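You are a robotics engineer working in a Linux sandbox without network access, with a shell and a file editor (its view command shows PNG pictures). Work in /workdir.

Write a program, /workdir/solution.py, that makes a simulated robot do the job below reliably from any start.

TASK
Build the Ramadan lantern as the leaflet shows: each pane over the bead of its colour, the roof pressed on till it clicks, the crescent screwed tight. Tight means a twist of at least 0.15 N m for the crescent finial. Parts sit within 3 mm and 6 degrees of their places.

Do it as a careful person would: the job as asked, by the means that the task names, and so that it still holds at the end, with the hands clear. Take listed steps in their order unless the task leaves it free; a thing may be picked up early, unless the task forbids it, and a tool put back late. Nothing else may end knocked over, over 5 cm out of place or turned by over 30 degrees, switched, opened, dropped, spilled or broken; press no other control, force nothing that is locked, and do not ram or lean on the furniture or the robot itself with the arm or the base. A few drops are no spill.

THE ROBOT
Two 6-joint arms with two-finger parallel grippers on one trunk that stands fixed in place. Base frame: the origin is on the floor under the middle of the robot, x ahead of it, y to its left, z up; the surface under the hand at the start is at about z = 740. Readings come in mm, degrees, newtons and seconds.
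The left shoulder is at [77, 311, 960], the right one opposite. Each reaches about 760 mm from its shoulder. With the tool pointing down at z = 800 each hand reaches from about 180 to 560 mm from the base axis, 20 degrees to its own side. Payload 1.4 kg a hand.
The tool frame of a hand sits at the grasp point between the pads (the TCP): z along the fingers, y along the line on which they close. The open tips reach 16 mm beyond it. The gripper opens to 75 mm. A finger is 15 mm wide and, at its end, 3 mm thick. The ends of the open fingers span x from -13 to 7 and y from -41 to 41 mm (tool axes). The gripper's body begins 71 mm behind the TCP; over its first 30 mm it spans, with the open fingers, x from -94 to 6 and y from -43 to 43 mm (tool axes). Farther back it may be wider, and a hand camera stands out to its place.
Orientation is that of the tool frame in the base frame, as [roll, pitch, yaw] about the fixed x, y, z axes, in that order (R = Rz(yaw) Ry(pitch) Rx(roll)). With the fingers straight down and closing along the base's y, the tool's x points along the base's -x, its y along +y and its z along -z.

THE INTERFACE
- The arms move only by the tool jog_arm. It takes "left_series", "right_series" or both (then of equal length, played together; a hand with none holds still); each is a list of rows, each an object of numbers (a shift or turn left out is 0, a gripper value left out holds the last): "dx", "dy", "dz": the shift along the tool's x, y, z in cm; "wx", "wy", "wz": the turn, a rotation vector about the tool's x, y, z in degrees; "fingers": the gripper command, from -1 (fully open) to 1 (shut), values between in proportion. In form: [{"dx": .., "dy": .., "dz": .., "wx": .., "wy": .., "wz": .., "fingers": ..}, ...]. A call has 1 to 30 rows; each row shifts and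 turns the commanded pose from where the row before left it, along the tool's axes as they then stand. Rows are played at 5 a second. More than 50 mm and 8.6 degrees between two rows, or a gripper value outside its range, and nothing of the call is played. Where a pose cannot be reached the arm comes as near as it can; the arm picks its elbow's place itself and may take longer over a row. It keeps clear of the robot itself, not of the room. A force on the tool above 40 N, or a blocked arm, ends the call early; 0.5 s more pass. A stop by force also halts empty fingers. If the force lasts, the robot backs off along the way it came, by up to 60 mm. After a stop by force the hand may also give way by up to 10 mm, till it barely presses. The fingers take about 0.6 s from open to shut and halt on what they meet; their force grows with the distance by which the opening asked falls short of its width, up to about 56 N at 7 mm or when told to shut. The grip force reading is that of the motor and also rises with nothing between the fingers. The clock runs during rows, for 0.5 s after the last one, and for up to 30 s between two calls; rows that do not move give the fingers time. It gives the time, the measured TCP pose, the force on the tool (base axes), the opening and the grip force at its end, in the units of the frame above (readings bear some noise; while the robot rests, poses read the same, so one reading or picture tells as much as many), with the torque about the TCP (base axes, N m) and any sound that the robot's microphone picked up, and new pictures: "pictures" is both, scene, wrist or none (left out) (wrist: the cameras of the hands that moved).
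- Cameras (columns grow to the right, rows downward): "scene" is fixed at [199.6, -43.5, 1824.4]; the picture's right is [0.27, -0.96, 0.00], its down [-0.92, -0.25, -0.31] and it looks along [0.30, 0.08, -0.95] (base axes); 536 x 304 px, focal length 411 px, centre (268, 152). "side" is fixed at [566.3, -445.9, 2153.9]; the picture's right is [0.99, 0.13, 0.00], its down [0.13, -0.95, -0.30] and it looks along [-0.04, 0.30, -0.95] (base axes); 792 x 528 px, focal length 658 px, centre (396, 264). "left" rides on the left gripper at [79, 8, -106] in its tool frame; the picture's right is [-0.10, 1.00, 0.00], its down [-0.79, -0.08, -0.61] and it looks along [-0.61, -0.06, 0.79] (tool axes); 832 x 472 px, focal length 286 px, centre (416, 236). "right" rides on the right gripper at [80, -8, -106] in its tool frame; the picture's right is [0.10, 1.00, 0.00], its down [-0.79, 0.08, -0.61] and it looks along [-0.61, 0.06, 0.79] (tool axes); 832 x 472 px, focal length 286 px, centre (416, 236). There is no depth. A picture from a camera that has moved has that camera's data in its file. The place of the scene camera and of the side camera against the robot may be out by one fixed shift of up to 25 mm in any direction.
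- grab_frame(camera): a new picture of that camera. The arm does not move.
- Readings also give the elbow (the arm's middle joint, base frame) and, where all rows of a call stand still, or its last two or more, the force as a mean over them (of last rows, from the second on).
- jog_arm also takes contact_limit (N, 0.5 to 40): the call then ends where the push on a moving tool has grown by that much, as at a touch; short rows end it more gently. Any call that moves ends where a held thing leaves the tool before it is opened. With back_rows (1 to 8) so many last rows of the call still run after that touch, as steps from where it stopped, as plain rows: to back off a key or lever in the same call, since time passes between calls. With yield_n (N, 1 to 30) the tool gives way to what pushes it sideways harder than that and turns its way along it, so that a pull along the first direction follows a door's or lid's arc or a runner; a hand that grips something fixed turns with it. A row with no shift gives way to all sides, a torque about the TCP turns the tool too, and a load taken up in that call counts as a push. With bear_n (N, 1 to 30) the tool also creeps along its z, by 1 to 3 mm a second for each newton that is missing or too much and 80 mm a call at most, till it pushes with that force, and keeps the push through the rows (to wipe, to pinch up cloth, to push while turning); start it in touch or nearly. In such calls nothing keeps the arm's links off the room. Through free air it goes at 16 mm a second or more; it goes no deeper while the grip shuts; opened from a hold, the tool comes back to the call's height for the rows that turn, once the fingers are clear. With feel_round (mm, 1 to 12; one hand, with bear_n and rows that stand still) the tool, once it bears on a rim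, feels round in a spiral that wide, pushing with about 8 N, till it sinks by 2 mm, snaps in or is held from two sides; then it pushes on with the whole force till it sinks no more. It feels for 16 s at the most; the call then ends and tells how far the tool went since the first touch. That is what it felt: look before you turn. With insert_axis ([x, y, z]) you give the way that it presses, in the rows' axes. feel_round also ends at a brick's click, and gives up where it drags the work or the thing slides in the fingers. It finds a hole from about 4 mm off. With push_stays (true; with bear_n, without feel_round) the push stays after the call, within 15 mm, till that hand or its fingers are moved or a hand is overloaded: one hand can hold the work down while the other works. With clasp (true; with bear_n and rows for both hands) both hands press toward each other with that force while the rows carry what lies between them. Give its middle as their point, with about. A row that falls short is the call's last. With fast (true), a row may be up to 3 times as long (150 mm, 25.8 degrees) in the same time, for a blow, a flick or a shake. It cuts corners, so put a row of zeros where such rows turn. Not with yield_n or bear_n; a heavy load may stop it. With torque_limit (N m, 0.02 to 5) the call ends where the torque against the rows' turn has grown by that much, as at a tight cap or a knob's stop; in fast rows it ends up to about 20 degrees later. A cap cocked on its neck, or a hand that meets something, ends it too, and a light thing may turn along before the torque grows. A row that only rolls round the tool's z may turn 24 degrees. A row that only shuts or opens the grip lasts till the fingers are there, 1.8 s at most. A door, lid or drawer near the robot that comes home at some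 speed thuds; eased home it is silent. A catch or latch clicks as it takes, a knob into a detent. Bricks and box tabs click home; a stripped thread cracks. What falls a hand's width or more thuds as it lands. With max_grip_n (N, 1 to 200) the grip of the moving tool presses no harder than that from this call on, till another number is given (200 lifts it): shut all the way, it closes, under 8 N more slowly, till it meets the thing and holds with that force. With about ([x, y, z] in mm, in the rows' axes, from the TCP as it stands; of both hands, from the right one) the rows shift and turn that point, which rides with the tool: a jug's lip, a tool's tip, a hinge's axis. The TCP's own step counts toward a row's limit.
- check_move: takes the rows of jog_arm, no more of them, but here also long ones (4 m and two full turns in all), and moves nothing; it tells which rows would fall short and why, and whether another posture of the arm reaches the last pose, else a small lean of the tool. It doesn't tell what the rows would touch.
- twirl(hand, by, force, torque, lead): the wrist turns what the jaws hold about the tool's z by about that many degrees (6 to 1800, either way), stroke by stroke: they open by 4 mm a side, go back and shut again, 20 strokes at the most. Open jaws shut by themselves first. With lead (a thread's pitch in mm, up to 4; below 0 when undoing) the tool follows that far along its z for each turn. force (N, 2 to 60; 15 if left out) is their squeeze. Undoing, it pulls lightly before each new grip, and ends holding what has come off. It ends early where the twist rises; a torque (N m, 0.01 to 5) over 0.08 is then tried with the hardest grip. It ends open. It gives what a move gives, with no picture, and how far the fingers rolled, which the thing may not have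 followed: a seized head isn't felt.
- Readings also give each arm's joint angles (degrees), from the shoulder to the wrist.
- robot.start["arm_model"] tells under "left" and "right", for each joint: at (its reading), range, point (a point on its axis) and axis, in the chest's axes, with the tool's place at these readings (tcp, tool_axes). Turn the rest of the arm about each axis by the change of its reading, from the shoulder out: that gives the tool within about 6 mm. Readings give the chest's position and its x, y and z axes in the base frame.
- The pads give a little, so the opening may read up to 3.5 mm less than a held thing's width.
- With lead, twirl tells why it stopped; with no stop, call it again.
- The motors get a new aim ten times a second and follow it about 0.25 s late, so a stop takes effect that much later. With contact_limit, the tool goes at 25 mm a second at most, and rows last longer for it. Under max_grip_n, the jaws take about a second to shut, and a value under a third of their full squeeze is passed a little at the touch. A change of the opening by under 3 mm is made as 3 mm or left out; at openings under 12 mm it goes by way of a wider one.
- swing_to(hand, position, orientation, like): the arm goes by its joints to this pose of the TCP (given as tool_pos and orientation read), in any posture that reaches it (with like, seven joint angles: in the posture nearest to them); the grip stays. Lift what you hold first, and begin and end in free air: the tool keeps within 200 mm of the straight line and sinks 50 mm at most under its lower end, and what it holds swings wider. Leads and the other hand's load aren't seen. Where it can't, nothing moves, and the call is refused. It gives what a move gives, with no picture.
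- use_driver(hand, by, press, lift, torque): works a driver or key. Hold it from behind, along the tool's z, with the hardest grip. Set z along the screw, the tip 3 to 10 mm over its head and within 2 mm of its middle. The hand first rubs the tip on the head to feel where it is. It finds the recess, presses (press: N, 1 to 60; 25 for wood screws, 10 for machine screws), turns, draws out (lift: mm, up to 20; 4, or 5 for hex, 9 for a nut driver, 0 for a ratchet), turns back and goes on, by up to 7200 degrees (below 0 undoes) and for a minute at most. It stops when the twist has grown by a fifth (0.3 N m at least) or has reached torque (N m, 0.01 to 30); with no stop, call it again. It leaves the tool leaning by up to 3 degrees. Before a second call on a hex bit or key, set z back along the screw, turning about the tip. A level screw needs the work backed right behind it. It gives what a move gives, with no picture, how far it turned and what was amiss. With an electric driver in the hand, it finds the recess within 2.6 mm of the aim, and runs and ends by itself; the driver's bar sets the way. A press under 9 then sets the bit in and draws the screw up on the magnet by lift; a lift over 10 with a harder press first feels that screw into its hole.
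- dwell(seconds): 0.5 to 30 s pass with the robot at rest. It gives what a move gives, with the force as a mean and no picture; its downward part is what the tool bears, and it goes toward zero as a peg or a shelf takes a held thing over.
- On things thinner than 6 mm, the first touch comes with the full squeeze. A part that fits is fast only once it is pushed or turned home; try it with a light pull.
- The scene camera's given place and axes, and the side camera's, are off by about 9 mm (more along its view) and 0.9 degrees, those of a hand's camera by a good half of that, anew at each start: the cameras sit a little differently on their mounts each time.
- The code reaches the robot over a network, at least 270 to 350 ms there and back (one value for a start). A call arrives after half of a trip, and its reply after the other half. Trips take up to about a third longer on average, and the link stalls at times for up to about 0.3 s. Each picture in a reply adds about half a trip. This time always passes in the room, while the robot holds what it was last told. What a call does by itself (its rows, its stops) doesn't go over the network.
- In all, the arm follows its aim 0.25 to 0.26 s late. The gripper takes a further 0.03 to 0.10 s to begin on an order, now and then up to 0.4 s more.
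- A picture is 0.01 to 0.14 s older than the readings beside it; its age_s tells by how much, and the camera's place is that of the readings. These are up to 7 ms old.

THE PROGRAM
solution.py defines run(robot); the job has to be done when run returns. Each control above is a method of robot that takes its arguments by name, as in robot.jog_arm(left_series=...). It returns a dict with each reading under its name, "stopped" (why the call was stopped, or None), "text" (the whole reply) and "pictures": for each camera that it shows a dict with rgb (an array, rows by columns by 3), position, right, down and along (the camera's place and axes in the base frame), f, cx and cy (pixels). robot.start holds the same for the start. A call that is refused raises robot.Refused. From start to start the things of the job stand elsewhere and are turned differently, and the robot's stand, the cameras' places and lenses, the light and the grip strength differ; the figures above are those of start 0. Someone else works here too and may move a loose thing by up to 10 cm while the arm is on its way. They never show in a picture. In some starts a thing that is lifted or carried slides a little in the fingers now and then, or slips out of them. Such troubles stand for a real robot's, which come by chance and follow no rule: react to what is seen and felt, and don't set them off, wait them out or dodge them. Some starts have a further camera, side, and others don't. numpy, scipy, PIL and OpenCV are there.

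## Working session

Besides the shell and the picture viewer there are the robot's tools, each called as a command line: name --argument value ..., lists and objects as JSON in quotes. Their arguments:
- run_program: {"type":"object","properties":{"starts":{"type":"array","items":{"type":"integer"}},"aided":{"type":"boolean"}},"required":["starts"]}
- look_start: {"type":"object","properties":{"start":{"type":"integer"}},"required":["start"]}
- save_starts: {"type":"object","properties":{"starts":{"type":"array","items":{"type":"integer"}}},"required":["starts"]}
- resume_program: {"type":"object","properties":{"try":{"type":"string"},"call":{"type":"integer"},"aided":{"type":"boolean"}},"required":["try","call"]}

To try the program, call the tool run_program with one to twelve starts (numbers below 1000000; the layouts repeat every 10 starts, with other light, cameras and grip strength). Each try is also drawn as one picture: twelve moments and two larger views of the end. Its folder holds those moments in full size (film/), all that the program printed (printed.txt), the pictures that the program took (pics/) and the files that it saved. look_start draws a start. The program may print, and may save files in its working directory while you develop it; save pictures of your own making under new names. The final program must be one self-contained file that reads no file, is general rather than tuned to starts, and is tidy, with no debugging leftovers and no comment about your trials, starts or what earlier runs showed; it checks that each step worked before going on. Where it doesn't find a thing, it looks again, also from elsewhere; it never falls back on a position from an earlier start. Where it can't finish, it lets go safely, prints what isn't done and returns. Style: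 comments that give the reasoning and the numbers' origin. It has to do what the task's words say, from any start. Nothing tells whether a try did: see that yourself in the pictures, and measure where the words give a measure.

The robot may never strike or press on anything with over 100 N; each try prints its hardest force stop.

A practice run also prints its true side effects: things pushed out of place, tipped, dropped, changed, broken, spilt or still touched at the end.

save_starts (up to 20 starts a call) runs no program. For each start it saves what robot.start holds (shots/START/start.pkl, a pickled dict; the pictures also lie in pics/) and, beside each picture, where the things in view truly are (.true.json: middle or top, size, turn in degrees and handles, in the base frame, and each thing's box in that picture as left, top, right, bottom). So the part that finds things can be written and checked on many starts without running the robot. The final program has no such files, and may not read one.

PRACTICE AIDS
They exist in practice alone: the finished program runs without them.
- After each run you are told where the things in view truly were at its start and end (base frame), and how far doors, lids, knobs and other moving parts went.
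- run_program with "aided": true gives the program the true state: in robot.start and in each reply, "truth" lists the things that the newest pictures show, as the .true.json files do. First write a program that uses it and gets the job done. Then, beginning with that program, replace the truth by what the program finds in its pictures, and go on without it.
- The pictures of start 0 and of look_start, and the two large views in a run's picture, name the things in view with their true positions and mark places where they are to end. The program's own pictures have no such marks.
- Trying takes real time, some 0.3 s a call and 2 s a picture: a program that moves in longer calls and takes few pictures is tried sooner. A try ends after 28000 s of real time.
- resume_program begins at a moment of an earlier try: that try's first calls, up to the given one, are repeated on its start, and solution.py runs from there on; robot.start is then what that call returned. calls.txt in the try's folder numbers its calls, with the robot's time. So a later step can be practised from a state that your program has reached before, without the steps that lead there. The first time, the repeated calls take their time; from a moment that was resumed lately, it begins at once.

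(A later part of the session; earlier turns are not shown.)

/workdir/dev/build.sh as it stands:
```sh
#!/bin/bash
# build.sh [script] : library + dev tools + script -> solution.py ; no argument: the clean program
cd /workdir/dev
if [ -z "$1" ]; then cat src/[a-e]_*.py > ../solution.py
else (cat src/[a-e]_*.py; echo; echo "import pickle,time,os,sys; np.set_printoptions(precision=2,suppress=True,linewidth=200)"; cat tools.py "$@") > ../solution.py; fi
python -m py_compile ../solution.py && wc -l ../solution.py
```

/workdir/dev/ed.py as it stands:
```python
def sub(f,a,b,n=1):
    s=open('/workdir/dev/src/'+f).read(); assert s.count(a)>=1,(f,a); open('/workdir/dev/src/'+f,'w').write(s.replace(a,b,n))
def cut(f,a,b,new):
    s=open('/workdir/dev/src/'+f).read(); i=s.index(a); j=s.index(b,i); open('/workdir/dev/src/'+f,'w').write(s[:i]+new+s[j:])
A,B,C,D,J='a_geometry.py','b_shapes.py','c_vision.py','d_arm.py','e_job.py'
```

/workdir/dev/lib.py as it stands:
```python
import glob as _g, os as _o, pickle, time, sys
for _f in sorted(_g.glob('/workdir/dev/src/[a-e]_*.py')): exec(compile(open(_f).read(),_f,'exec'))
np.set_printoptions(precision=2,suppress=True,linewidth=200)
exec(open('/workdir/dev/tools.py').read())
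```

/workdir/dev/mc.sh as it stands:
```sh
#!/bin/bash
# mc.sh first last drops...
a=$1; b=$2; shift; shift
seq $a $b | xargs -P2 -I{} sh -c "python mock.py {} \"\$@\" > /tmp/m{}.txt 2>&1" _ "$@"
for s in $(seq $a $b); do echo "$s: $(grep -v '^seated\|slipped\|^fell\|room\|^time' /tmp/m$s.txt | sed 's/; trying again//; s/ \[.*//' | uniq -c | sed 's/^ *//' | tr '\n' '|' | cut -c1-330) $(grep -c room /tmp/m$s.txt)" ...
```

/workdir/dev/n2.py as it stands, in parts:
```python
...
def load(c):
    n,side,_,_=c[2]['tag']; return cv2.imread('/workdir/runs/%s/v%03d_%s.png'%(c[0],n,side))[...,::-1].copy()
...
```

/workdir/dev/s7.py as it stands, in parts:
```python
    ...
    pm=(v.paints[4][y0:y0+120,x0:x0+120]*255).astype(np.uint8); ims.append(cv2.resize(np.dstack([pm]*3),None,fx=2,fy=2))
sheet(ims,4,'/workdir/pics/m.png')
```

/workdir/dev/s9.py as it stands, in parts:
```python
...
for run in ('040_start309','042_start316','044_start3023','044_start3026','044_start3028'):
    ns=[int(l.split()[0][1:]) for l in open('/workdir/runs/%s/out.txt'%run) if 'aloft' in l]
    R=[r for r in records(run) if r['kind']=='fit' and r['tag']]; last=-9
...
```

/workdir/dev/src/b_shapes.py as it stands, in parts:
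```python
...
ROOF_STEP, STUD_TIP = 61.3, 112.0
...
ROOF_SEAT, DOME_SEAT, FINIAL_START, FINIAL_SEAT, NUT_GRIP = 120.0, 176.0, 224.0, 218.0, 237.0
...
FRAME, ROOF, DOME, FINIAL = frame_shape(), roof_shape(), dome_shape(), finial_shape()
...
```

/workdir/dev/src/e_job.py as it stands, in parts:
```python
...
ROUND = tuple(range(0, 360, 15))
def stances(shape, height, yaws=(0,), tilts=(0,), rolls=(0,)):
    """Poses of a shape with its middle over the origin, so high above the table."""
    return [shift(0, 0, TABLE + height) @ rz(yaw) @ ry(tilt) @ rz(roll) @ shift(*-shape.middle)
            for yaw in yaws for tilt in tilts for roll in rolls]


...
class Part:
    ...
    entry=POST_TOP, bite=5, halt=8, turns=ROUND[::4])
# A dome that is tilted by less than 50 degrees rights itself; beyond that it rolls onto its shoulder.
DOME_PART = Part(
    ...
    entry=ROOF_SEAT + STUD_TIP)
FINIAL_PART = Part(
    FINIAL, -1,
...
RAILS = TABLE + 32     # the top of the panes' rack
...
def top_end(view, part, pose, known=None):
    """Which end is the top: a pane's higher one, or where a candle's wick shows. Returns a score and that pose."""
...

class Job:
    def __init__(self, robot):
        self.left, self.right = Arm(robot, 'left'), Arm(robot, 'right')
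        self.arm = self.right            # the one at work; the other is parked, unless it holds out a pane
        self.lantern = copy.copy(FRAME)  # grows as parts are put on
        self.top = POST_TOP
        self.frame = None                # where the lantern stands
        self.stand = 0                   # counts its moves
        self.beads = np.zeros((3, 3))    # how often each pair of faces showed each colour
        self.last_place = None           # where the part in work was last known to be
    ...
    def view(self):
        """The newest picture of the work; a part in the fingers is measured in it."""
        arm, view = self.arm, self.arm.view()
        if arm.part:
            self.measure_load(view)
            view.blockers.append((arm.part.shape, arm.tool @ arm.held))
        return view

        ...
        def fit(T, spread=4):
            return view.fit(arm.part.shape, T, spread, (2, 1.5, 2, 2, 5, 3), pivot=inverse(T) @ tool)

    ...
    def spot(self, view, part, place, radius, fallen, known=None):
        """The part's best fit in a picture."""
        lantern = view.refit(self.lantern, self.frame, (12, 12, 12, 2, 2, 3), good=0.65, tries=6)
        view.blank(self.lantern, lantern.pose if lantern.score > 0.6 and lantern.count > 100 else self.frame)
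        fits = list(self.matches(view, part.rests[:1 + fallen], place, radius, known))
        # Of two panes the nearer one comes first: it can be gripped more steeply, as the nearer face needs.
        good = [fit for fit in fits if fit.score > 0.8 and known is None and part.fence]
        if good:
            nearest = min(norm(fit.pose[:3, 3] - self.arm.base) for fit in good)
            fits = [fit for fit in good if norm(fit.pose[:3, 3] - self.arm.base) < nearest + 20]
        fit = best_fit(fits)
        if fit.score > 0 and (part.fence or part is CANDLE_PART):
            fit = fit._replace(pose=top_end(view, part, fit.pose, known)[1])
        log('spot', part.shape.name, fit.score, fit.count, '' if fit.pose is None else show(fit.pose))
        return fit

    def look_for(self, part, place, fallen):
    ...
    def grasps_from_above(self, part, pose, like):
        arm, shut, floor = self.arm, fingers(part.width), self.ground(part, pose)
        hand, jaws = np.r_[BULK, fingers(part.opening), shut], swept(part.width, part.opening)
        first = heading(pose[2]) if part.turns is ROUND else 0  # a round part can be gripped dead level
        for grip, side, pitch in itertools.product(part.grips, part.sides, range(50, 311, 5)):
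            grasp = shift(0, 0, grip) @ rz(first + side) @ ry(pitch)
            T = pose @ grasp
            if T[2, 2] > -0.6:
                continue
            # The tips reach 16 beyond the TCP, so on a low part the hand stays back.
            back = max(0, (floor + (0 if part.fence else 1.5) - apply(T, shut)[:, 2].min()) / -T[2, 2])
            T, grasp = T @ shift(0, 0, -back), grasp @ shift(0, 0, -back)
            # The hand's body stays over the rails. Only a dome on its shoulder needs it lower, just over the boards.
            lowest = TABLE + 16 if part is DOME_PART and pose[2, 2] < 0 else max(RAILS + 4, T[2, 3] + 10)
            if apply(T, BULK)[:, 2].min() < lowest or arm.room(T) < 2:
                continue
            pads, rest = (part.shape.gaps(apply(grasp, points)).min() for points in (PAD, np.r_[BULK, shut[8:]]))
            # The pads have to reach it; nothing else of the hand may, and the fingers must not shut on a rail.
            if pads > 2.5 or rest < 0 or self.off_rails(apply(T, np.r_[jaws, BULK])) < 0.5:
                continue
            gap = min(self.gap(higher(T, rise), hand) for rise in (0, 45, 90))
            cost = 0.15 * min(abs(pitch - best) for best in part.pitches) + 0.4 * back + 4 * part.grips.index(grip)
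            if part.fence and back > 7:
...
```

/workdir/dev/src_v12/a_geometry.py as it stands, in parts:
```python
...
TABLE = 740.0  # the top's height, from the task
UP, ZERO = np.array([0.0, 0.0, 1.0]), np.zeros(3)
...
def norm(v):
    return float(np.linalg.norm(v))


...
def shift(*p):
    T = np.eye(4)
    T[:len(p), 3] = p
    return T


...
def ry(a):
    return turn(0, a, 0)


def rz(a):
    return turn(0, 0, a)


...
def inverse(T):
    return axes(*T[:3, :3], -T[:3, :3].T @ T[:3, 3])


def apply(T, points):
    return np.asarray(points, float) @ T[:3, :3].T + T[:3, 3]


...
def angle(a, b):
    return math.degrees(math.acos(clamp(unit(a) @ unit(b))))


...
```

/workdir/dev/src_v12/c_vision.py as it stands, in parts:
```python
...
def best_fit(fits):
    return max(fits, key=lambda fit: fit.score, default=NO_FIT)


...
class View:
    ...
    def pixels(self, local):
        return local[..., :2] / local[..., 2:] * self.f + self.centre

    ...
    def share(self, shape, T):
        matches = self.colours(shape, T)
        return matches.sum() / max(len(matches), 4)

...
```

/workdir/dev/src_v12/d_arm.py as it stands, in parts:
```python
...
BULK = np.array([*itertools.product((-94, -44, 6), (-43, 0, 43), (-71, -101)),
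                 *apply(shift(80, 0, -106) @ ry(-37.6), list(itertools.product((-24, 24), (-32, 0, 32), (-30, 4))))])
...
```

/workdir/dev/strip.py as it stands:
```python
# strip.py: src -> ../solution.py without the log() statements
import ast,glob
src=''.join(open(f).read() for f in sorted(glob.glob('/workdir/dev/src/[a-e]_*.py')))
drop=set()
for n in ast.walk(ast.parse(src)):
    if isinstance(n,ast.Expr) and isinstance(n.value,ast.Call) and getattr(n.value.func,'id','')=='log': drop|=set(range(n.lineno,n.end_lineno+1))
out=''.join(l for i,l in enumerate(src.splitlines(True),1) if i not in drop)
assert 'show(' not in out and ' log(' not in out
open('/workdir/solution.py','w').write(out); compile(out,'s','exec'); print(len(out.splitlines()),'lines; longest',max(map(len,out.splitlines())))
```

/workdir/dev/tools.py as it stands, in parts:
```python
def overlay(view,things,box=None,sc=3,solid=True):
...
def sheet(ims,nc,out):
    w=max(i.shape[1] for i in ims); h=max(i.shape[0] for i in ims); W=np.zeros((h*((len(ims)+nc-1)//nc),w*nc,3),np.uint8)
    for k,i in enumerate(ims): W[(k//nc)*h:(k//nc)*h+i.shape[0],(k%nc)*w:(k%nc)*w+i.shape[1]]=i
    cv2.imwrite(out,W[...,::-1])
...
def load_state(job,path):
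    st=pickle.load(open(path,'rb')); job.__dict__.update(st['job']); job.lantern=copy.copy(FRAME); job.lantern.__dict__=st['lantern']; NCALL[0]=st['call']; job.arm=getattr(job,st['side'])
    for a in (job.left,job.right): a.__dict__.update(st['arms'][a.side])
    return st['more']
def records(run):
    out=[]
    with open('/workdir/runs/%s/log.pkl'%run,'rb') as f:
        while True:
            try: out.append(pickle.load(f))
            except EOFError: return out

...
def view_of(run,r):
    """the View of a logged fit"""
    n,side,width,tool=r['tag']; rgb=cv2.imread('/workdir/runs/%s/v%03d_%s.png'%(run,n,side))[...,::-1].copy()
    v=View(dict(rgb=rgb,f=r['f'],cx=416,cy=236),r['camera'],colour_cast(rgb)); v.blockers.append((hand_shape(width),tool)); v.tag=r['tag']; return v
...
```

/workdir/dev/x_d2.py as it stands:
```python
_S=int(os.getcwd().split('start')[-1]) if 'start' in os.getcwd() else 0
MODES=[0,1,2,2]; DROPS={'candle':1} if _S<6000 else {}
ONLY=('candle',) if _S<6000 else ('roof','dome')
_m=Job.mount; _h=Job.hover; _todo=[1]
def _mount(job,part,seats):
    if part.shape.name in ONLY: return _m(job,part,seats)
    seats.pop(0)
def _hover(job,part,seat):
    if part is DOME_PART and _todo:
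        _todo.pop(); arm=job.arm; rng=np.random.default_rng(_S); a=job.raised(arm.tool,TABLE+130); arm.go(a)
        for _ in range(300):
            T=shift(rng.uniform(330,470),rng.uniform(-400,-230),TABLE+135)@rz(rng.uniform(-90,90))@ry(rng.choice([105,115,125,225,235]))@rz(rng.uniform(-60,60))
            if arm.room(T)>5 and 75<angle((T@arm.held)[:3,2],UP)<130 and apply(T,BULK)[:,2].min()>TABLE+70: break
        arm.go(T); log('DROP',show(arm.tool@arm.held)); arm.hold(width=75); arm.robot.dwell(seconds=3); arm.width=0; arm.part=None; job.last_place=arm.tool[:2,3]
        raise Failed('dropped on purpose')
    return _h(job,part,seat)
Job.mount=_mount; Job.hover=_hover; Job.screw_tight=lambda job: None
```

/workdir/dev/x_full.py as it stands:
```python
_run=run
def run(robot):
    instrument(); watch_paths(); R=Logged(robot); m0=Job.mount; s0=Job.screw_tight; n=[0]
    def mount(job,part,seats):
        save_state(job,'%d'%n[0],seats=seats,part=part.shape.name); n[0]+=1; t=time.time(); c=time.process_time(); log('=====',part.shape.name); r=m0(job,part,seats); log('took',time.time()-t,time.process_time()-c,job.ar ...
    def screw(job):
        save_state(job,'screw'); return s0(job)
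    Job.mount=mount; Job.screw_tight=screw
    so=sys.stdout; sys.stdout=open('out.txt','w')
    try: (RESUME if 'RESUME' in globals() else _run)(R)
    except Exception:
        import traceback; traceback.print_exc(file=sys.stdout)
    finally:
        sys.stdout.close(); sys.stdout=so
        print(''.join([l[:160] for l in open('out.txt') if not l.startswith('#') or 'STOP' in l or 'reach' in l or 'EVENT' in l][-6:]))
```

```bash
cd /workdir/dev; cat > s11.py <<'E'
from lib import *
ims=[]
for run,a,b in (('045_start6002',101,130),('045_start6002',249,285),('045_start6005',91,115),('045_start6005',413,436),('045_start6008',135,170),('045_start6008',493,517),('045_start6008',553,592)):
    R=[r for r in records(run) if r['kind']=='fit' and r['tag'] and r['name']=='dome' and a<r['tag'][0]<=b]
    L={int(l.split()[0][1:]):l for l in open('/workdir/runs/%s/out.txt'%run) if 'spot dome' in l or ' held ' in l}
    for n in sorted({r['tag'][0] for r in R})[-7:]:
        g=[r for r in R if r['tag'][0]==n and r['pose'] is not None]
        if not g: continue
        if n in L and 'spot' in L[n] and '[' in L[n]:
            p=np.array([float(x) for x in L[n].split('[')[1].split('|')[0].split()]); r=min(g,key=lambda r:norm(r['pose'][:3,3]-p))
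        else: r=max(g,key=lambda r:r['score']*min(1,r['count']/70))
        v=view_of(run,r); sh=DOME; l=apply(inverse(v.camera)@r['pose'],sh.middle); c=v.pixels(l).astype(int); h=int(min(200,max(30,v.f*42/l[2]))); x0=int(np.clip(c[0]-h,0,832-2*h)); y0=int(np.clip(c[1]-h,0,472-2*h))
        im=cv2.resize(overlay(v,[(sh,r['pose'])],(x0,y0,x0+2*h,y0+2*h),2),(200,200),interpolation=cv2.INTER_AREA); cv2.putText(im,'%s %d %.2f t%d'%(run[-1],n,r['score'],angle(r['pose'][:3,2],UP)),(4,16),0,.5,(255,255,255),1); ims.append(im)
    while len(ims)%7: ims.append(np.zeros((200,200,3),np.uint8))
sheet(ims,7,'/workdir/pics/m.png')
E
python s11.py
```

```text
(no output)
```

View /workdir/pics/m.png

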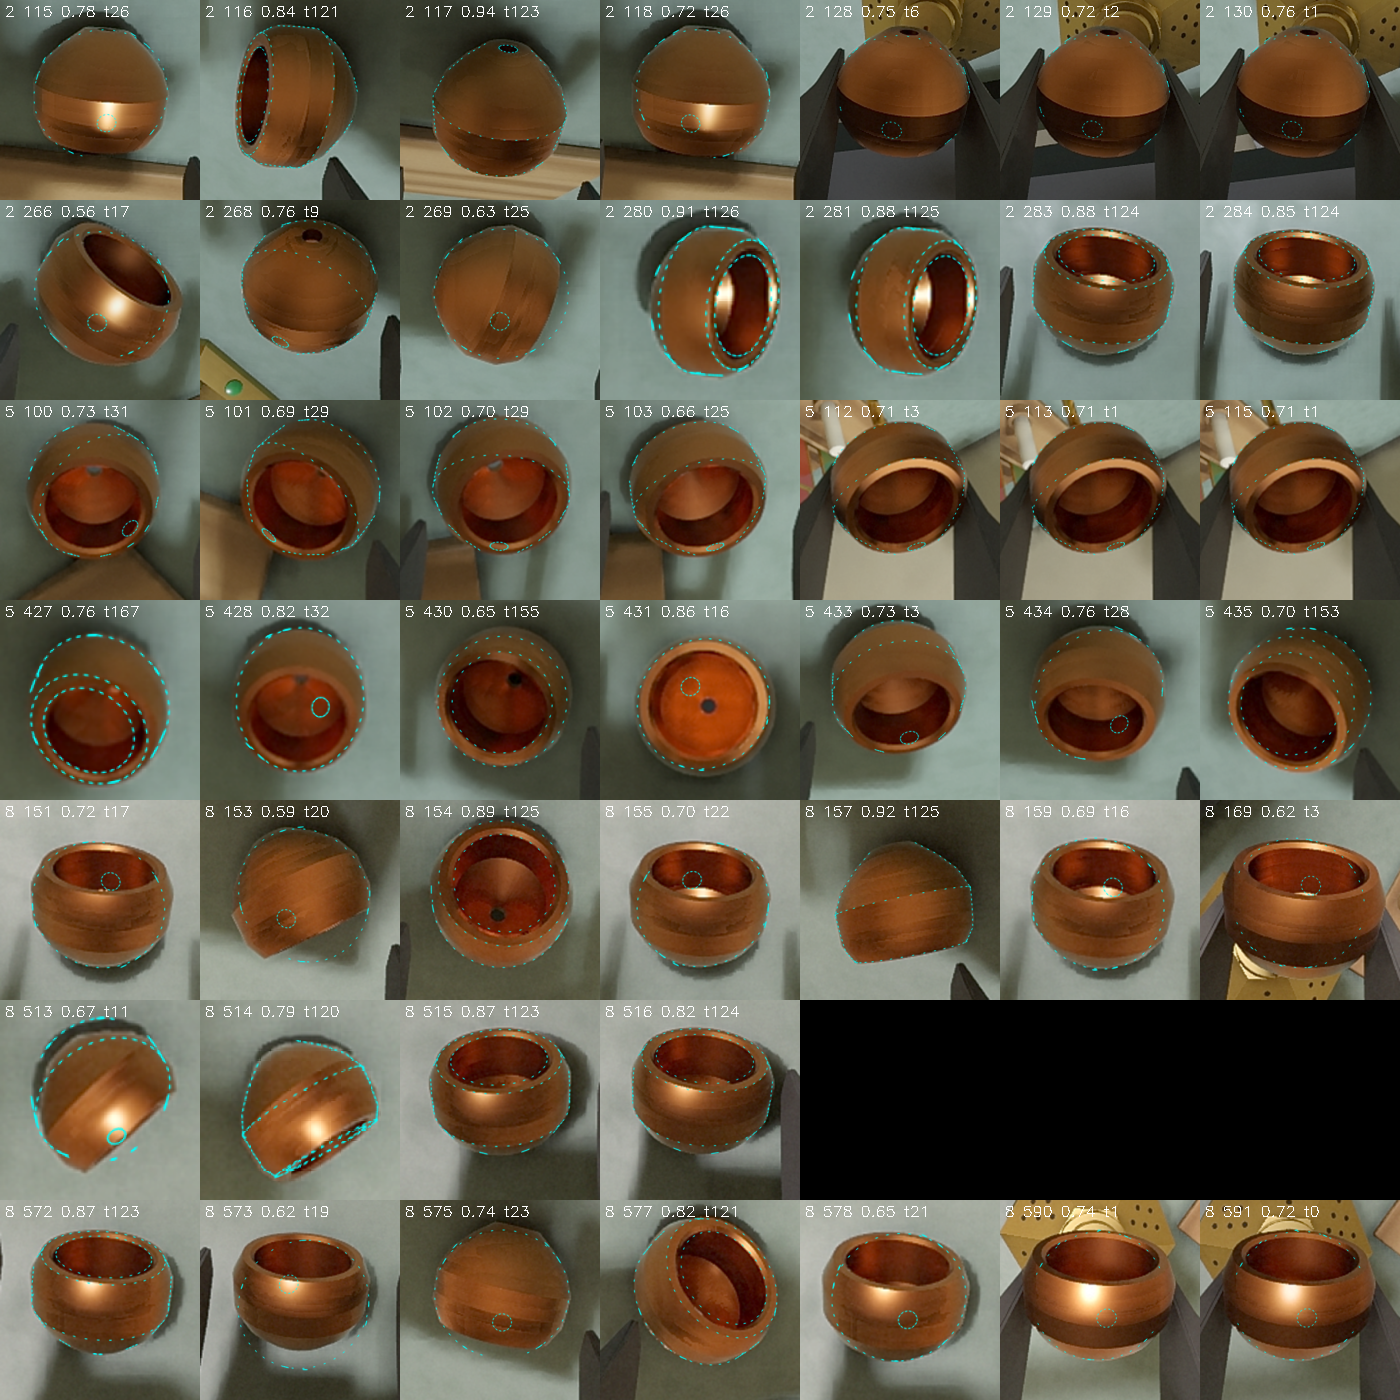

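```bash
cd /workdir/dev; cat > s12.py <<'E'
from lib import *
import re,glob
if sys.argv[1]=='a':
    S=[]
    for f in glob.glob('/workdir/runs/04[0-3]_*/out.txt'):
        S+=[float(l.split()[3]) for l in open(f) if 'spot dome' in l]
    print(np.percentile(S,[0,2,5,10,25,50]),len(S))
for run,ns in {'a':(('045_start6002',(115,118,266,268,269,280,97,98,99)),('045_start6005',(100,101,102,103,427,428,430,431,433,434,435))),'b':(('045_start6008',(151,153,155,157,159,513,514,573,575,578,80,81,82,83,84)),('045_start6005',(540,541,542,543,544,545)))}[sys.argv[1]]:
    R=[r for r in records(run) if r['kind']=='fit' and r['tag'] and r['name']=='dome' and r['pose'] is not None]
    for n in ns:
        g=[r for r in R if r['tag'][0]==n]
        if not g: continue
        r=max(g,key=lambda r:r['score']*min(1,r['count']/70)); v=view_of(run,r); m=apply(r['pose'],15*UP); out=[]; t=time.time()
        for tilt in (0,21,125,160):
            f=max((v.fit(DOME,shift(*m)@rz(a)@ry(tilt)@shift(0,0,-15),8,(10,10,10,12,12,1)) for a in ROUND[::1 if tilt>100 else 3 if tilt else 24]),key=lambda f:f.score*min(1,f.count/70))
            out.append('%.2f n%d t%d c%.2f z%d'%(f.score,f.count,angle(f.pose[:3,2],UP),v.share(DOME,f.pose),apply(f.pose,DOME.middle)[2]-TABLE))
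        print(run[-1],n,'was %.2f t%d |'%(r['score'],angle(r['pose'][:3,2],UP)),' | '.join(out),'%.1fs'%(time.time()-t))
E
(python s12.py a > /tmp/a.txt 2>&1 & python s12.py b > /tmp/b.txt 2>&1; wait); cat /tmp/a.txt /tmp/b.txt
```

```text
[0.8  0.83 0.86 0.88 0.9  0.93] 153
2 115 was 0.88 t124 | 0.69 n70 t23 c0.58 z27 | 0.77 n73 t26 c0.67 z25 | 0.87 n100 t123 c0.53 z19 | 0.59 n118 t174 c0.75 z15 0.6s
2 118 was 0.89 t124 | 0.70 n67 t20 c0.62 z28 | 0.75 n73 t27 c0.71 z24 | 0.88 n100 t124 c0.44 z19 | 0.61 n125 t171 c0.73 z16 0.5s
2 266 was 0.71 t28 | 0.50 n78 t9 c0.58 z24 | 0.73 n75 t28 c0.36 z31 | 0.57 n117 t118 c0.43 z17 | 0.55 n101 t155 c0.60 z5 0.5s
2 268 was 0.76 t9 | 0.69 n77 t8 c0.50 z31 | 0.75 n95 t23 c0.55 z31 | 0.78 n97 t105 c0.47 z23 | 0.65 n99 t139 c0.76 z21 0.5s
2 269 was 0.63 t25 | 0.50 n75 t7 c0.75 z26 | 0.60 n74 t24 c0.71 z28 | 0.57 n98 t119 c0.35 z20 | 0.54 n118 t146 c0.75 z20 0.5s
2 280 was 0.91 t126 | 0.78 n70 t16 c0.32 z23 | 0.84 n70 t26 c0.42 z20 | 0.90 n127 t126 c0.50 z19 | 0.78 n127 t135 c0.54 z15 0.5s
5 100 was 0.73 t31 | 0.67 n67 t6 c0.28 z23 | 0.69 n70 t17 c0.25 z30 | 0.66 n101 t129 c0.20 z20 | 0.80 n109 t178 c0.77 z19 0.5s
5 101 was 0.73 t21 | 0.70 n66 t3 c0.33 z24 | 0.72 n78 t18 c0.35 z29 | 0.65 n110 t131 c0.33 z21 | 0.85 n109 t179 c0.76 z20 0.5s
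5 102 was 0.72 t29 | 0.77 n68 t2 c0.46 z30 | 0.70 n73 t21 c0.46 z28 | 0.65 n118 t133 c0.50 z21 | 0.75 n119 t171 c0.67 z19 0.5s
5 103 was 0.74 t23 | 0.66 n70 t13 c0.33 z27 | 0.73 n70 t23 c0.42 z29 | 0.66 n110 t131 c0.44 z20 | 0.83 n117 t178 c0.74 z19 0.5s
5 427 was 0.81 t32 | 0.72 n101 t23 c0.40 z26 | 0.83 n91 t37 c0.36 z26 | 0.72 n120 t125 c0.32 z18 | 0.88 n120 t179 c0.71 z15 0.6s
5 428 was 0.83 t25 | 0.77 n71 t3 c0.50 z23 | 0.82 n70 t32 c0.40 z29 | 0.72 n119 t127 c0.43 z22 | 0.77 n119 t170 c0.61 z16 0.5s
5 430 was 0.68 t32 | 0.64 n67 t8 c0.50 z29 | 0.70 n99 t33 c0.40 z25 | 0.64 n101 t133 c0.20 z22 | 0.80 n100 t172 c0.80 z20 0.5s
5 431 was 0.86 t16 | 0.99 n54 t6 c0.90 z20 | 0.78 n69 t26 c0.60 z22 | 0.74 n118 t137 c0.61 z13 | 0.82 n100 t166 c0.46 z14 0.5s
5 433 was 0.73 t3 | 0.72 n79 t3 c0.46 z31 | 0.70 n98 t30 c0.30 z29 | 0.71 n100 t115 c0.18 z21 | 0.82 n118 t178 c0.71 z18 0.5s
5 434 was 0.76 t28 | 0.69 n78 t4 c0.45 z31 | 0.75 n67 t28 c0.54 z29 | 0.65 n100 t118 c0.18 z21 | 0.81 n118 t179 c0.71 z19 0.5s
5 435 was 0.72 t21 | 0.67 n75 t4 c0.56 z27 | 0.68 n98 t24 c0.44 z16 | 0.63 n97 t141 c0.23 z17 | 0.81 n117 t175 c0.70 z20 0.5s
8 151 was 0.89 t125 | 0.63 n62 t5 c0.52 z16 | 0.75 n69 t25 c0.44 z19 | 0.89 n134 t125 c0.28 z22 | 0.59 n98 t166 c0.56 z13 0.5s
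8 153 was 0.86 t124 | 0.59 n69 t10 c0.42 z29 | 0.68 n78 t17 c0.46 z25 | 0.86 n134 t124 c0.21 z19 | 0.57 n134 t145 c0.47 z12 0.5s
8 155 was 0.85 t125 | 0.67 n54 t8 c0.48 z17 | 0.77 n70 t23 c0.52 z19 | 0.87 n126 t124 c0.35 z22 | 0.61 n100 t168 c0.50 z13 0.5s
8 157 was 0.92 t125 | 0.47 n75 t8 c0.54 z20 | 0.62 n71 t21 c0.54 z23 | 0.92 n85 t125 c0.32 z19 | 0.53 n134 t145 c0.56 z10 0.5s
8 159 was 0.86 t124 | 0.70 n54 t8 c0.59 z16 | 0.72 n71 t21 c0.46 z24 | 0.87 n126 t125 c0.38 z22 | 0.61 n100 t167 c0.58 z11 0.5s
8 513 was 0.90 t121 | 0.79 n70 t21 c0.32 z19 | 0.78 n70 t22 c0.32 z20 | 0.91 n135 t121 c0.08 z14 | 0.63 n136 t156 c0.44 z3 0.6s
8 514 was 0.92 t124 | 0.65 n78 t13 c0.36 z15 | 0.73 n70 t16 c0.33 z20 | 0.91 n135 t124 c0.11 z16 | 0.60 n119 t161 c0.45 z0 0.5s
8 573 was 0.86 t123 | 0.59 n54 t9 c0.57 z7 | 0.73 n78 t15 c0.50 z11 | 0.87 n126 t123 c0.32 z17 | 0.59 n98 t169 c0.42 z7 0.5s
8 575 was 0.88 t124 | 0.65 n67 t10 c0.46 z24 | 0.72 n75 t18 c0.41 z26 | 0.88 n91 t123 c0.33 z19 | 0.67 n134 t153 c0.66 z16 0.5s
8 578 was 0.83 t123 | 0.62 n54 t5 c0.55 z6 | 0.74 n70 t26 c0.64 z10 | 0.83 n127 t123 c0.26 z17 | 0.62 n101 t161 c0.56 z0 0.5s
5 541 was 0.97 t19 | 0.95 n74 t1 c0.48 z11 | 0.99 n70 t19 c0.52 z8 | 0.71 n120 t130 c0.46 z-1 | 0.68 n119 t151 c0.64 z-3 0.6s
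5 542 was 0.95 t1 | 0.97 n69 t0 c0.54 z14 | 0.96 n72 t1 c0.52 z14 | 0.67 n119 t128 c0.54 z3 | 0.66 n119 t154 c0.75 z2 0.5s
5 543 was 0.95 t2 | 0.94 n78 t1 c0.43 z18 | 0.95 n86 t2 c0.43 z18 | 0.68 n99 t117 c0.35 z8 | 0.62 n109 t149 c0.64 z6 0.5s
5 544 was 0.92 t2 | 0.91 n96 t2 c0.41 z18 | 0.92 n97 t2 c0.43 z18 | 0.71 n100 t114 c0.25 z9 | 0.64 n118 t158 c0.68 z7 0.6s
```

```bash
cd /workdir/dev; cat > p52.py <<'E'
from ed import *
cut(J,"# A dome that is tilted by","FINIAL_PART = Part(","""# A dome that is tilted by less than 50 degrees rights itself; beyond that it rolls onto its shoulder or its top.
DOME_PART = Part(
    DOME, -1,
    [(DOME, stances(DOME, 29) + stances(DOME, 29, ROUND[::3], (21,)), (8, 8, 8, 12, 12, 1)),
     (DOME, stances(DOME, 28, ROUND, (125,)) + stances(DOME, 27, ROUND[::6], (175,)), (8, 8, 8, 12, 12, 1))],
    grips=(19,), width=55.5, opening=75, force=25, pitches=(150,), tilts=(0, 44, -44, 125, -125),
    entry=ROOF_SEAT + STUD_TIP)
""")
sub(J,"""class Job:
""","""def dome_turn(view, pose):
    \"\"\"A dome's outline is nearly a ball's, so any fit tells its place. Which way up it lies is told by the edges alone.

    Its underside has more edges to miss and the ball's outline fits by itself, so a fit on its back gets a bonus.
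    \"\"\"
    centre = 15 * UP
    starts = (shift(*apply(pose, centre) - apply(T, centre)) @ T for _, poses, _ in DOME_PART.rests for T in poses)
    fits = (view.fit(DOME, T, 8, (10, 10, 10, 12, 12, 1)) for T in starts)
    return best_fit(fit._replace(score=fit.score * min(1, fit.count / 70) + 0.08 * (fit.pose[2, 2] < 0))
                    for fit in fits if fit.count)


class Job:
""")
sub(J,"""            fit = fit._replace(pose=top_end(view, part, fit.pose, known)[1])
""","""            fit = fit._replace(pose=top_end(view, part, fit.pose, known)[1])
        if fit.score > 0.45 and part is DOME_PART and part in self.spilt:
            fit = dome_turn(view, fit.pose)
""")
sub(J,"""        for grip, side, pitch in itertools.product(part.grips, part.sides, range(50, 311, 5)):
""","""        upset = part is DOME_PART and pose[2, 2] < 0  # that has to be taken from its open side, or from very low
        pitches = range(20, 341, 5) if upset else range(50, 311, 5)
        for grip, side, pitch in itertools.product(part.grips, part.sides, pitches):
""")
cut(J,"            # The hand's body stays over the rails.","            if apply(T, BULK)[:, 2].min() < lowest","""            lowest = TABLE + 16 if upset else max(RAILS + 4, T[2, 3] + 10)  # over the boards, or over the rails too
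""")
E
python p52.py; ./build.sh x_full.py; cat > s13.py <<'E'
from lib import *
import lib
lib.log=lambda *a: None
st=pickle.load(open('/workdir/shots/202/start.pkl','rb'))
class R0: start=st; Refused=Exception
job=Job(R0); job.spilt.add(DOME_PART)
for run,ns in {'a':(('045_start6002',(102,103,104,105,115,118,266,268,269,280)),('045_start6005',(93,94,95,96,100,101,102,103,427,428,430,431,433,434,435))),'b':(('045_start6008',(91,92,93,151,153,155,157,159,513,514,573,575,578,*range(70,80))),('045_start6005',(540,541,542,543,544,545,*range(70,82))))}[sys.argv[1]]:
    load_state(job,'/workdir/runs/%s/state_1.pkl'%run); job.spilt.add(DOME_PART)
    R=[r for r in records(run) if r['kind']=='fit' and r['tag'] and r['name']=='dome' and r['pose'] is not None]; out=[]
    for n in ns:
        g=[r for r in R if r['tag'][0]==n]
        if not g: continue
        r=max(g,key=lambda r:r['score']*min(1,r['count']/70)); v=view_of(run,r); m=apply(r['pose'],DOME.middle)
        f=job.spot(v,DOME_PART,m[:2],60,True); out.append('%d:%.2f/t%d'%(n,f.score,-1 if f.pose is None else angle(f.pose[:3,2],UP)))
    print(run,*out)
E
sed -i 's/^if DROPS.*//' /dev/null; (python s13.py a > /tmp/a.txt 2>&1 & python s13.py b > /tmp/b.txt 2>&1; wait); cat /tmp/a.txt /tmp/b.txt
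```

```text
2242 ../solution.py
045_start6002 115:0.96/t124 118:0.94/t124 266:0.70/t28 268:0.86/t105 269:0.65/t128 280:0.99/t126
045_start6005 96:0.97/t178 100:0.87/t179 101:0.91/t179 102:0.92/t179 103:0.92/t179 427:0.95/t179 428:0.90/t178 430:0.92/t178 431:0.99/t177 433:0.91/t179 434:0.89/t179 435:0.89/t176
045_start6008 151:0.96/t125 153:0.94/t124 155:0.92/t125 157:1.01/t125 159:0.96/t124 513:0.99/t121 514:0.99/t123 573:0.94/t122 575:0.96/t123 578:0.92/t123 70:0.98/t2 72:0.94/t2 74:0.94/t3
045_start6005 541:0.98/t18 542:0.96/t1 543:0.95/t2 544:0.92/t2 71:0.94/t21 72:0.92/t20 74:0.85/t22 75:0.89/t21 76:0.92/t22 77:0.91/t21 79:0.87/t22 81:0.88/t22
sed: couldn't edit /dev/null: not a regular file
```

```bash
cd /workdir/dev; cat >> x_d2.py <<'E'
_f=Job.fetch
def _fetch(job,*a):
    if NCALL[0]>290: raise SystemError('enough')
    return _f(job,*a)
Job.fetch=_fetch
E
time ./mc.sh 0 3 dome; ./build.sh x_full.py x_drop.py x_d2.py
```

```text
0: 1 laid dome|3 dome: the lantern is not where it was|1 laid dome|1 The lantern is built.| 0
1: 1 laid dome|1 The lantern is built.| 0
2: 1 The lantern is built.| 0
3: 1 The lantern is built.| 0
2291 ../solution.py
real	0m54.416s
user	1m46.399s
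sys	0m0.368s
```

run_program --starts '[6005,6008]'

```text
start 6005: the program ran to its end; ended at 486 s after 216 calls; force stops 0; side effects: none; picture: runs/046_start6005/film.png
truly, at the start (base frame, mm): lantern frame middle [521.0, -134.0, 804.0], turned -140.0 degrees; tall wax candle middle [452.0, 175.0, 795.0], turned -91.0 degrees; red pane middle [517.0, 174.0, 803.0], turned -91.0 degrees; green pane middle [518.0, 250.0, 803.0], turned -91.0 degrees; blue pane middle [516.0, 98.0, 803.0], turned -91.0 degrees; red pane middle [591.0, 249.0, 803.0], turned -91.0 degrees; green pane middle [589.0, 97.0, 803.0], turned -91.0 degrees; blue pane middle [590.0, 173.0, 803.0], turned -91.0 degrees; copper dome middle [596.0, -596.0, 768.0], turned 47.0 degrees; lantern roof middle [465.0, -392.0, 808.0], turned 127.0 degrees; crescent finial middle [426.0, -553.0, 749.0], turned -10.0 degrees; roof board middle [535.0, -450.0, 746.0], turned -90.0 degrees; pane board middle [522.0, 174.0, 756.0], turned -91.0 degrees
truly, at the end (base frame, mm): lantern frame middle [318.0, 15.0, 804.0], turned -143.0 degrees; tall wax candle middle [452.0, 175.0, 795.0], turned -91.0 degrees; red pane middle [517.0, 174.0, 803.0], turned -91.0 degrees; green pane middle [518.0, 250.0, 803.0], turned -91.0 degrees; blue pane middle [516.0, 98.0, 803.0], turned -91.0 degrees; red pane middle [591.0, 249.0, 803.0], turned -91.0 degrees; green pane middle [589.0, 97.0, 803.0], turned -91.0 degrees; blue pane middle [590.0, 173.0, 803.0], turned -91.0 degrees; copper dome middle [319.0, 15.0, 937.0], turned -171.0 degrees; lantern roof middle [318.0, 15.0, 916.0], turned -142.0 degrees; crescent finial middle [426.0, -553.0, 749.0], turned -10.0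 degrees; roof board middle [535.0, -450.0, 746.0], turned -90.0 degrees; pane board middle [522.0, 174.0, 756.0], turned -91.0 degrees
dome: dropped on purpose; trying again
dome: the lantern is not where it was; trying again
dome: the lantern is not where it was; trying again
dome: the lantern is not where it was; trying again
The lantern is built.

start 6008: the program ran to its end; ended at 487 s after 207 calls; force stops 0; side effects: none; picture: runs/046_start6008/film.png
truly, at the start (base frame, mm): lantern frame middle [464.0, -145.0, 804.0], turned 147.0 degrees; tall wax candle middle [406.0, 188.0, 795.0], turned -85.0 degrees; red pane middle [471.0, 194.0, 803.0], turned -85.0 degrees; green pane middle [464.0, 269.0, 803.0], turned -85.0 degrees; blue pane middle [478.0, 118.0, 803.0], turned -85.0 degrees; red pane middle [537.0, 276.0, 803.0], turned -85.0 degrees; green pane middle [550.0, 124.0, 803.0], turned -85.0 degrees; blue pane middle [544.0, 200.0, 803.0], turned -85.0 degrees; copper dome middle [549.0, -572.0, 773.0], turned 25.0 degrees; lantern roof middle [436.0, -395.0, 808.0], turned 145.0 degrees; crescent finial middle [576.0, -412.0, 753.0], turned -105.0 degrees; roof board middle [482.0, -452.0, 746.0], turned -95.0 degrees; pane board middle [476.0, 194.0, 756.0], turned -85.0 degrees
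truly, at the end (base frame, mm): lantern frame middle [301.0, 5.0, 804.0], turned 155.0 degrees; tall wax candle middle [406.0, 188.0, 795.0], turned -85.0 degrees; red pane middle [471.0, 194.0, 803.0], turned -85.0 degrees; green pane middle [464.0, 269.0, 803.0], turned -85.0 degrees; blue pane middle [478.0, 118.0, 803.0], turned -85.0 degrees; red pane middle [537.0, 276.0, 803.0], turned -85.0 degrees; green pane middle [550.0, 124.0, 803.0], turned -85.0 degrees; blue pane middle [544.0, 200.0, 803.0], turned -85.0 degrees; copper dome middle [301.0, 5.0, 937.0], turned -24.0 degrees; lantern roof middle [301.0, 5.0, 916.0], turned -145.0 degrees; crescent finial middle [576.0, -412.0, 754.0], turned -105.0 degrees; roof board middle [482.0, -452.0, 746.0], turned -95.0 degrees; pane board middle [476.0, 194.0, 756.0], turned -85.0 degrees
dome: dropped on purpose; trying again
dome: the lantern is not where it was; trying again
dome: the lantern is not where it was; trying again
dome: the lantern is not where it was; trying again
The lantern is built.
```

```bash
cd /workdir/dev; cp -r src src_v13; python strip.py; python unused.py; cp ../solution.py clean_v13.py; awk 'length>120{print FILENAME": "FNR" "length}' ../solution.py; wc -l ../solution.py; grep -n "log(\|open(\|pickle\|truth" ../solution.py; grep -n -i -E "#.*(trial|start|\brun|tried|test|showed|earlier)" ../solution.py; sed -n 1,50p ../solution.py; python -m pyflakes ../solution.py 2>&1 | head
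```

```text
2102 lines; longest 120
2102 ../solution.py
408:    patch = np.log(cv2.blur(rgb[height * 7 // 10:, width * 3 // 8:width * 5 // 8].astype(np.float32), (5, 5)) + 4)
419:    grey = np.log(rgb.astype(np.float32).mean(2) + 18)
439:        r, g, b = np.moveaxis(np.log(cv2.GaussianBlur(self.rgb.astype(np.float32), (0, 0), 0.6) + 18), 2, 0)
444:        r, g, b = np.moveaxis(np.log(cv2.GaussianBlur(self.rgb.astype(np.float32), (0, 0), 1.0) + 4), 2, 0)
539:        for sigma in np.geomspace(spread, 0.9, 2 + int(2.2 * math.log(spread))):
219:RACK_ROWS = (-5, 69)  # where the two slots run along the panes' board
639:# Link sizes from robot.start["arm_model"]: the shoulder stands 20 off the first axis, the forearm is
694:        self.load_seen = True                       # whether the last picture showed it
1046:# so none of them takes the wrist farther out than the hands are at the start.
1105:        self.beads = np.zeros((3, 3))    # how often each pair of faces showed each colour
1196:        # A strong edge behind the part can draw a wide fit away, so a narrow one is tried from where it was last seen.
1392:                if known is not None and moved < 12:  # glare or a poor angle may hide what it showed before
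1790:            # A picture gives the depth to 3 mm; against an earlier miss the arm's readings give it to 1.
"""Builds the Ramadan lantern in the leaflet's order: candle, panes, roof, dome, crescent.

The arms are soft and their readings are some degrees off, while the fits are a millimetre or two.
So every part is measured by fitting its edges to a wrist picture, both where it lies and again in
the fingers, and is then moved against the lantern as that same picture shows it.

Lengths are in mm, angles in degrees, forces in N. A pose is a 4 x 4 matrix in the base frame.
"""
import contextlib
import copy
import itertools
import math
from collections import namedtuple
from dataclasses import dataclass

import cv2
import numpy as np
from scipy.optimize import least_squares
from scipy.spatial import ConvexHull

TABLE = 740.0  # the top's height, from the task
UP, ZERO = np.array([0.0, 0.0, 1.0]), np.zeros(3)


class Failed(Exception):
    """A try did not work; another one may."""


class Lost(Exception):
    """A step cannot be done."""


# ---------------------------------------------------------------- geometry

def norm(v):
    return float(np.linalg.norm(v))


def unit(v):
    return np.asarray(v, float) / norm(v)


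def clamp(cosine):
    return min(1.0, max(-1.0, cosine))


def shift(*p):
    T = np.eye(4)
    T[:len(p), 3] = p
    return T
python3.13: No module named pyflakes
```

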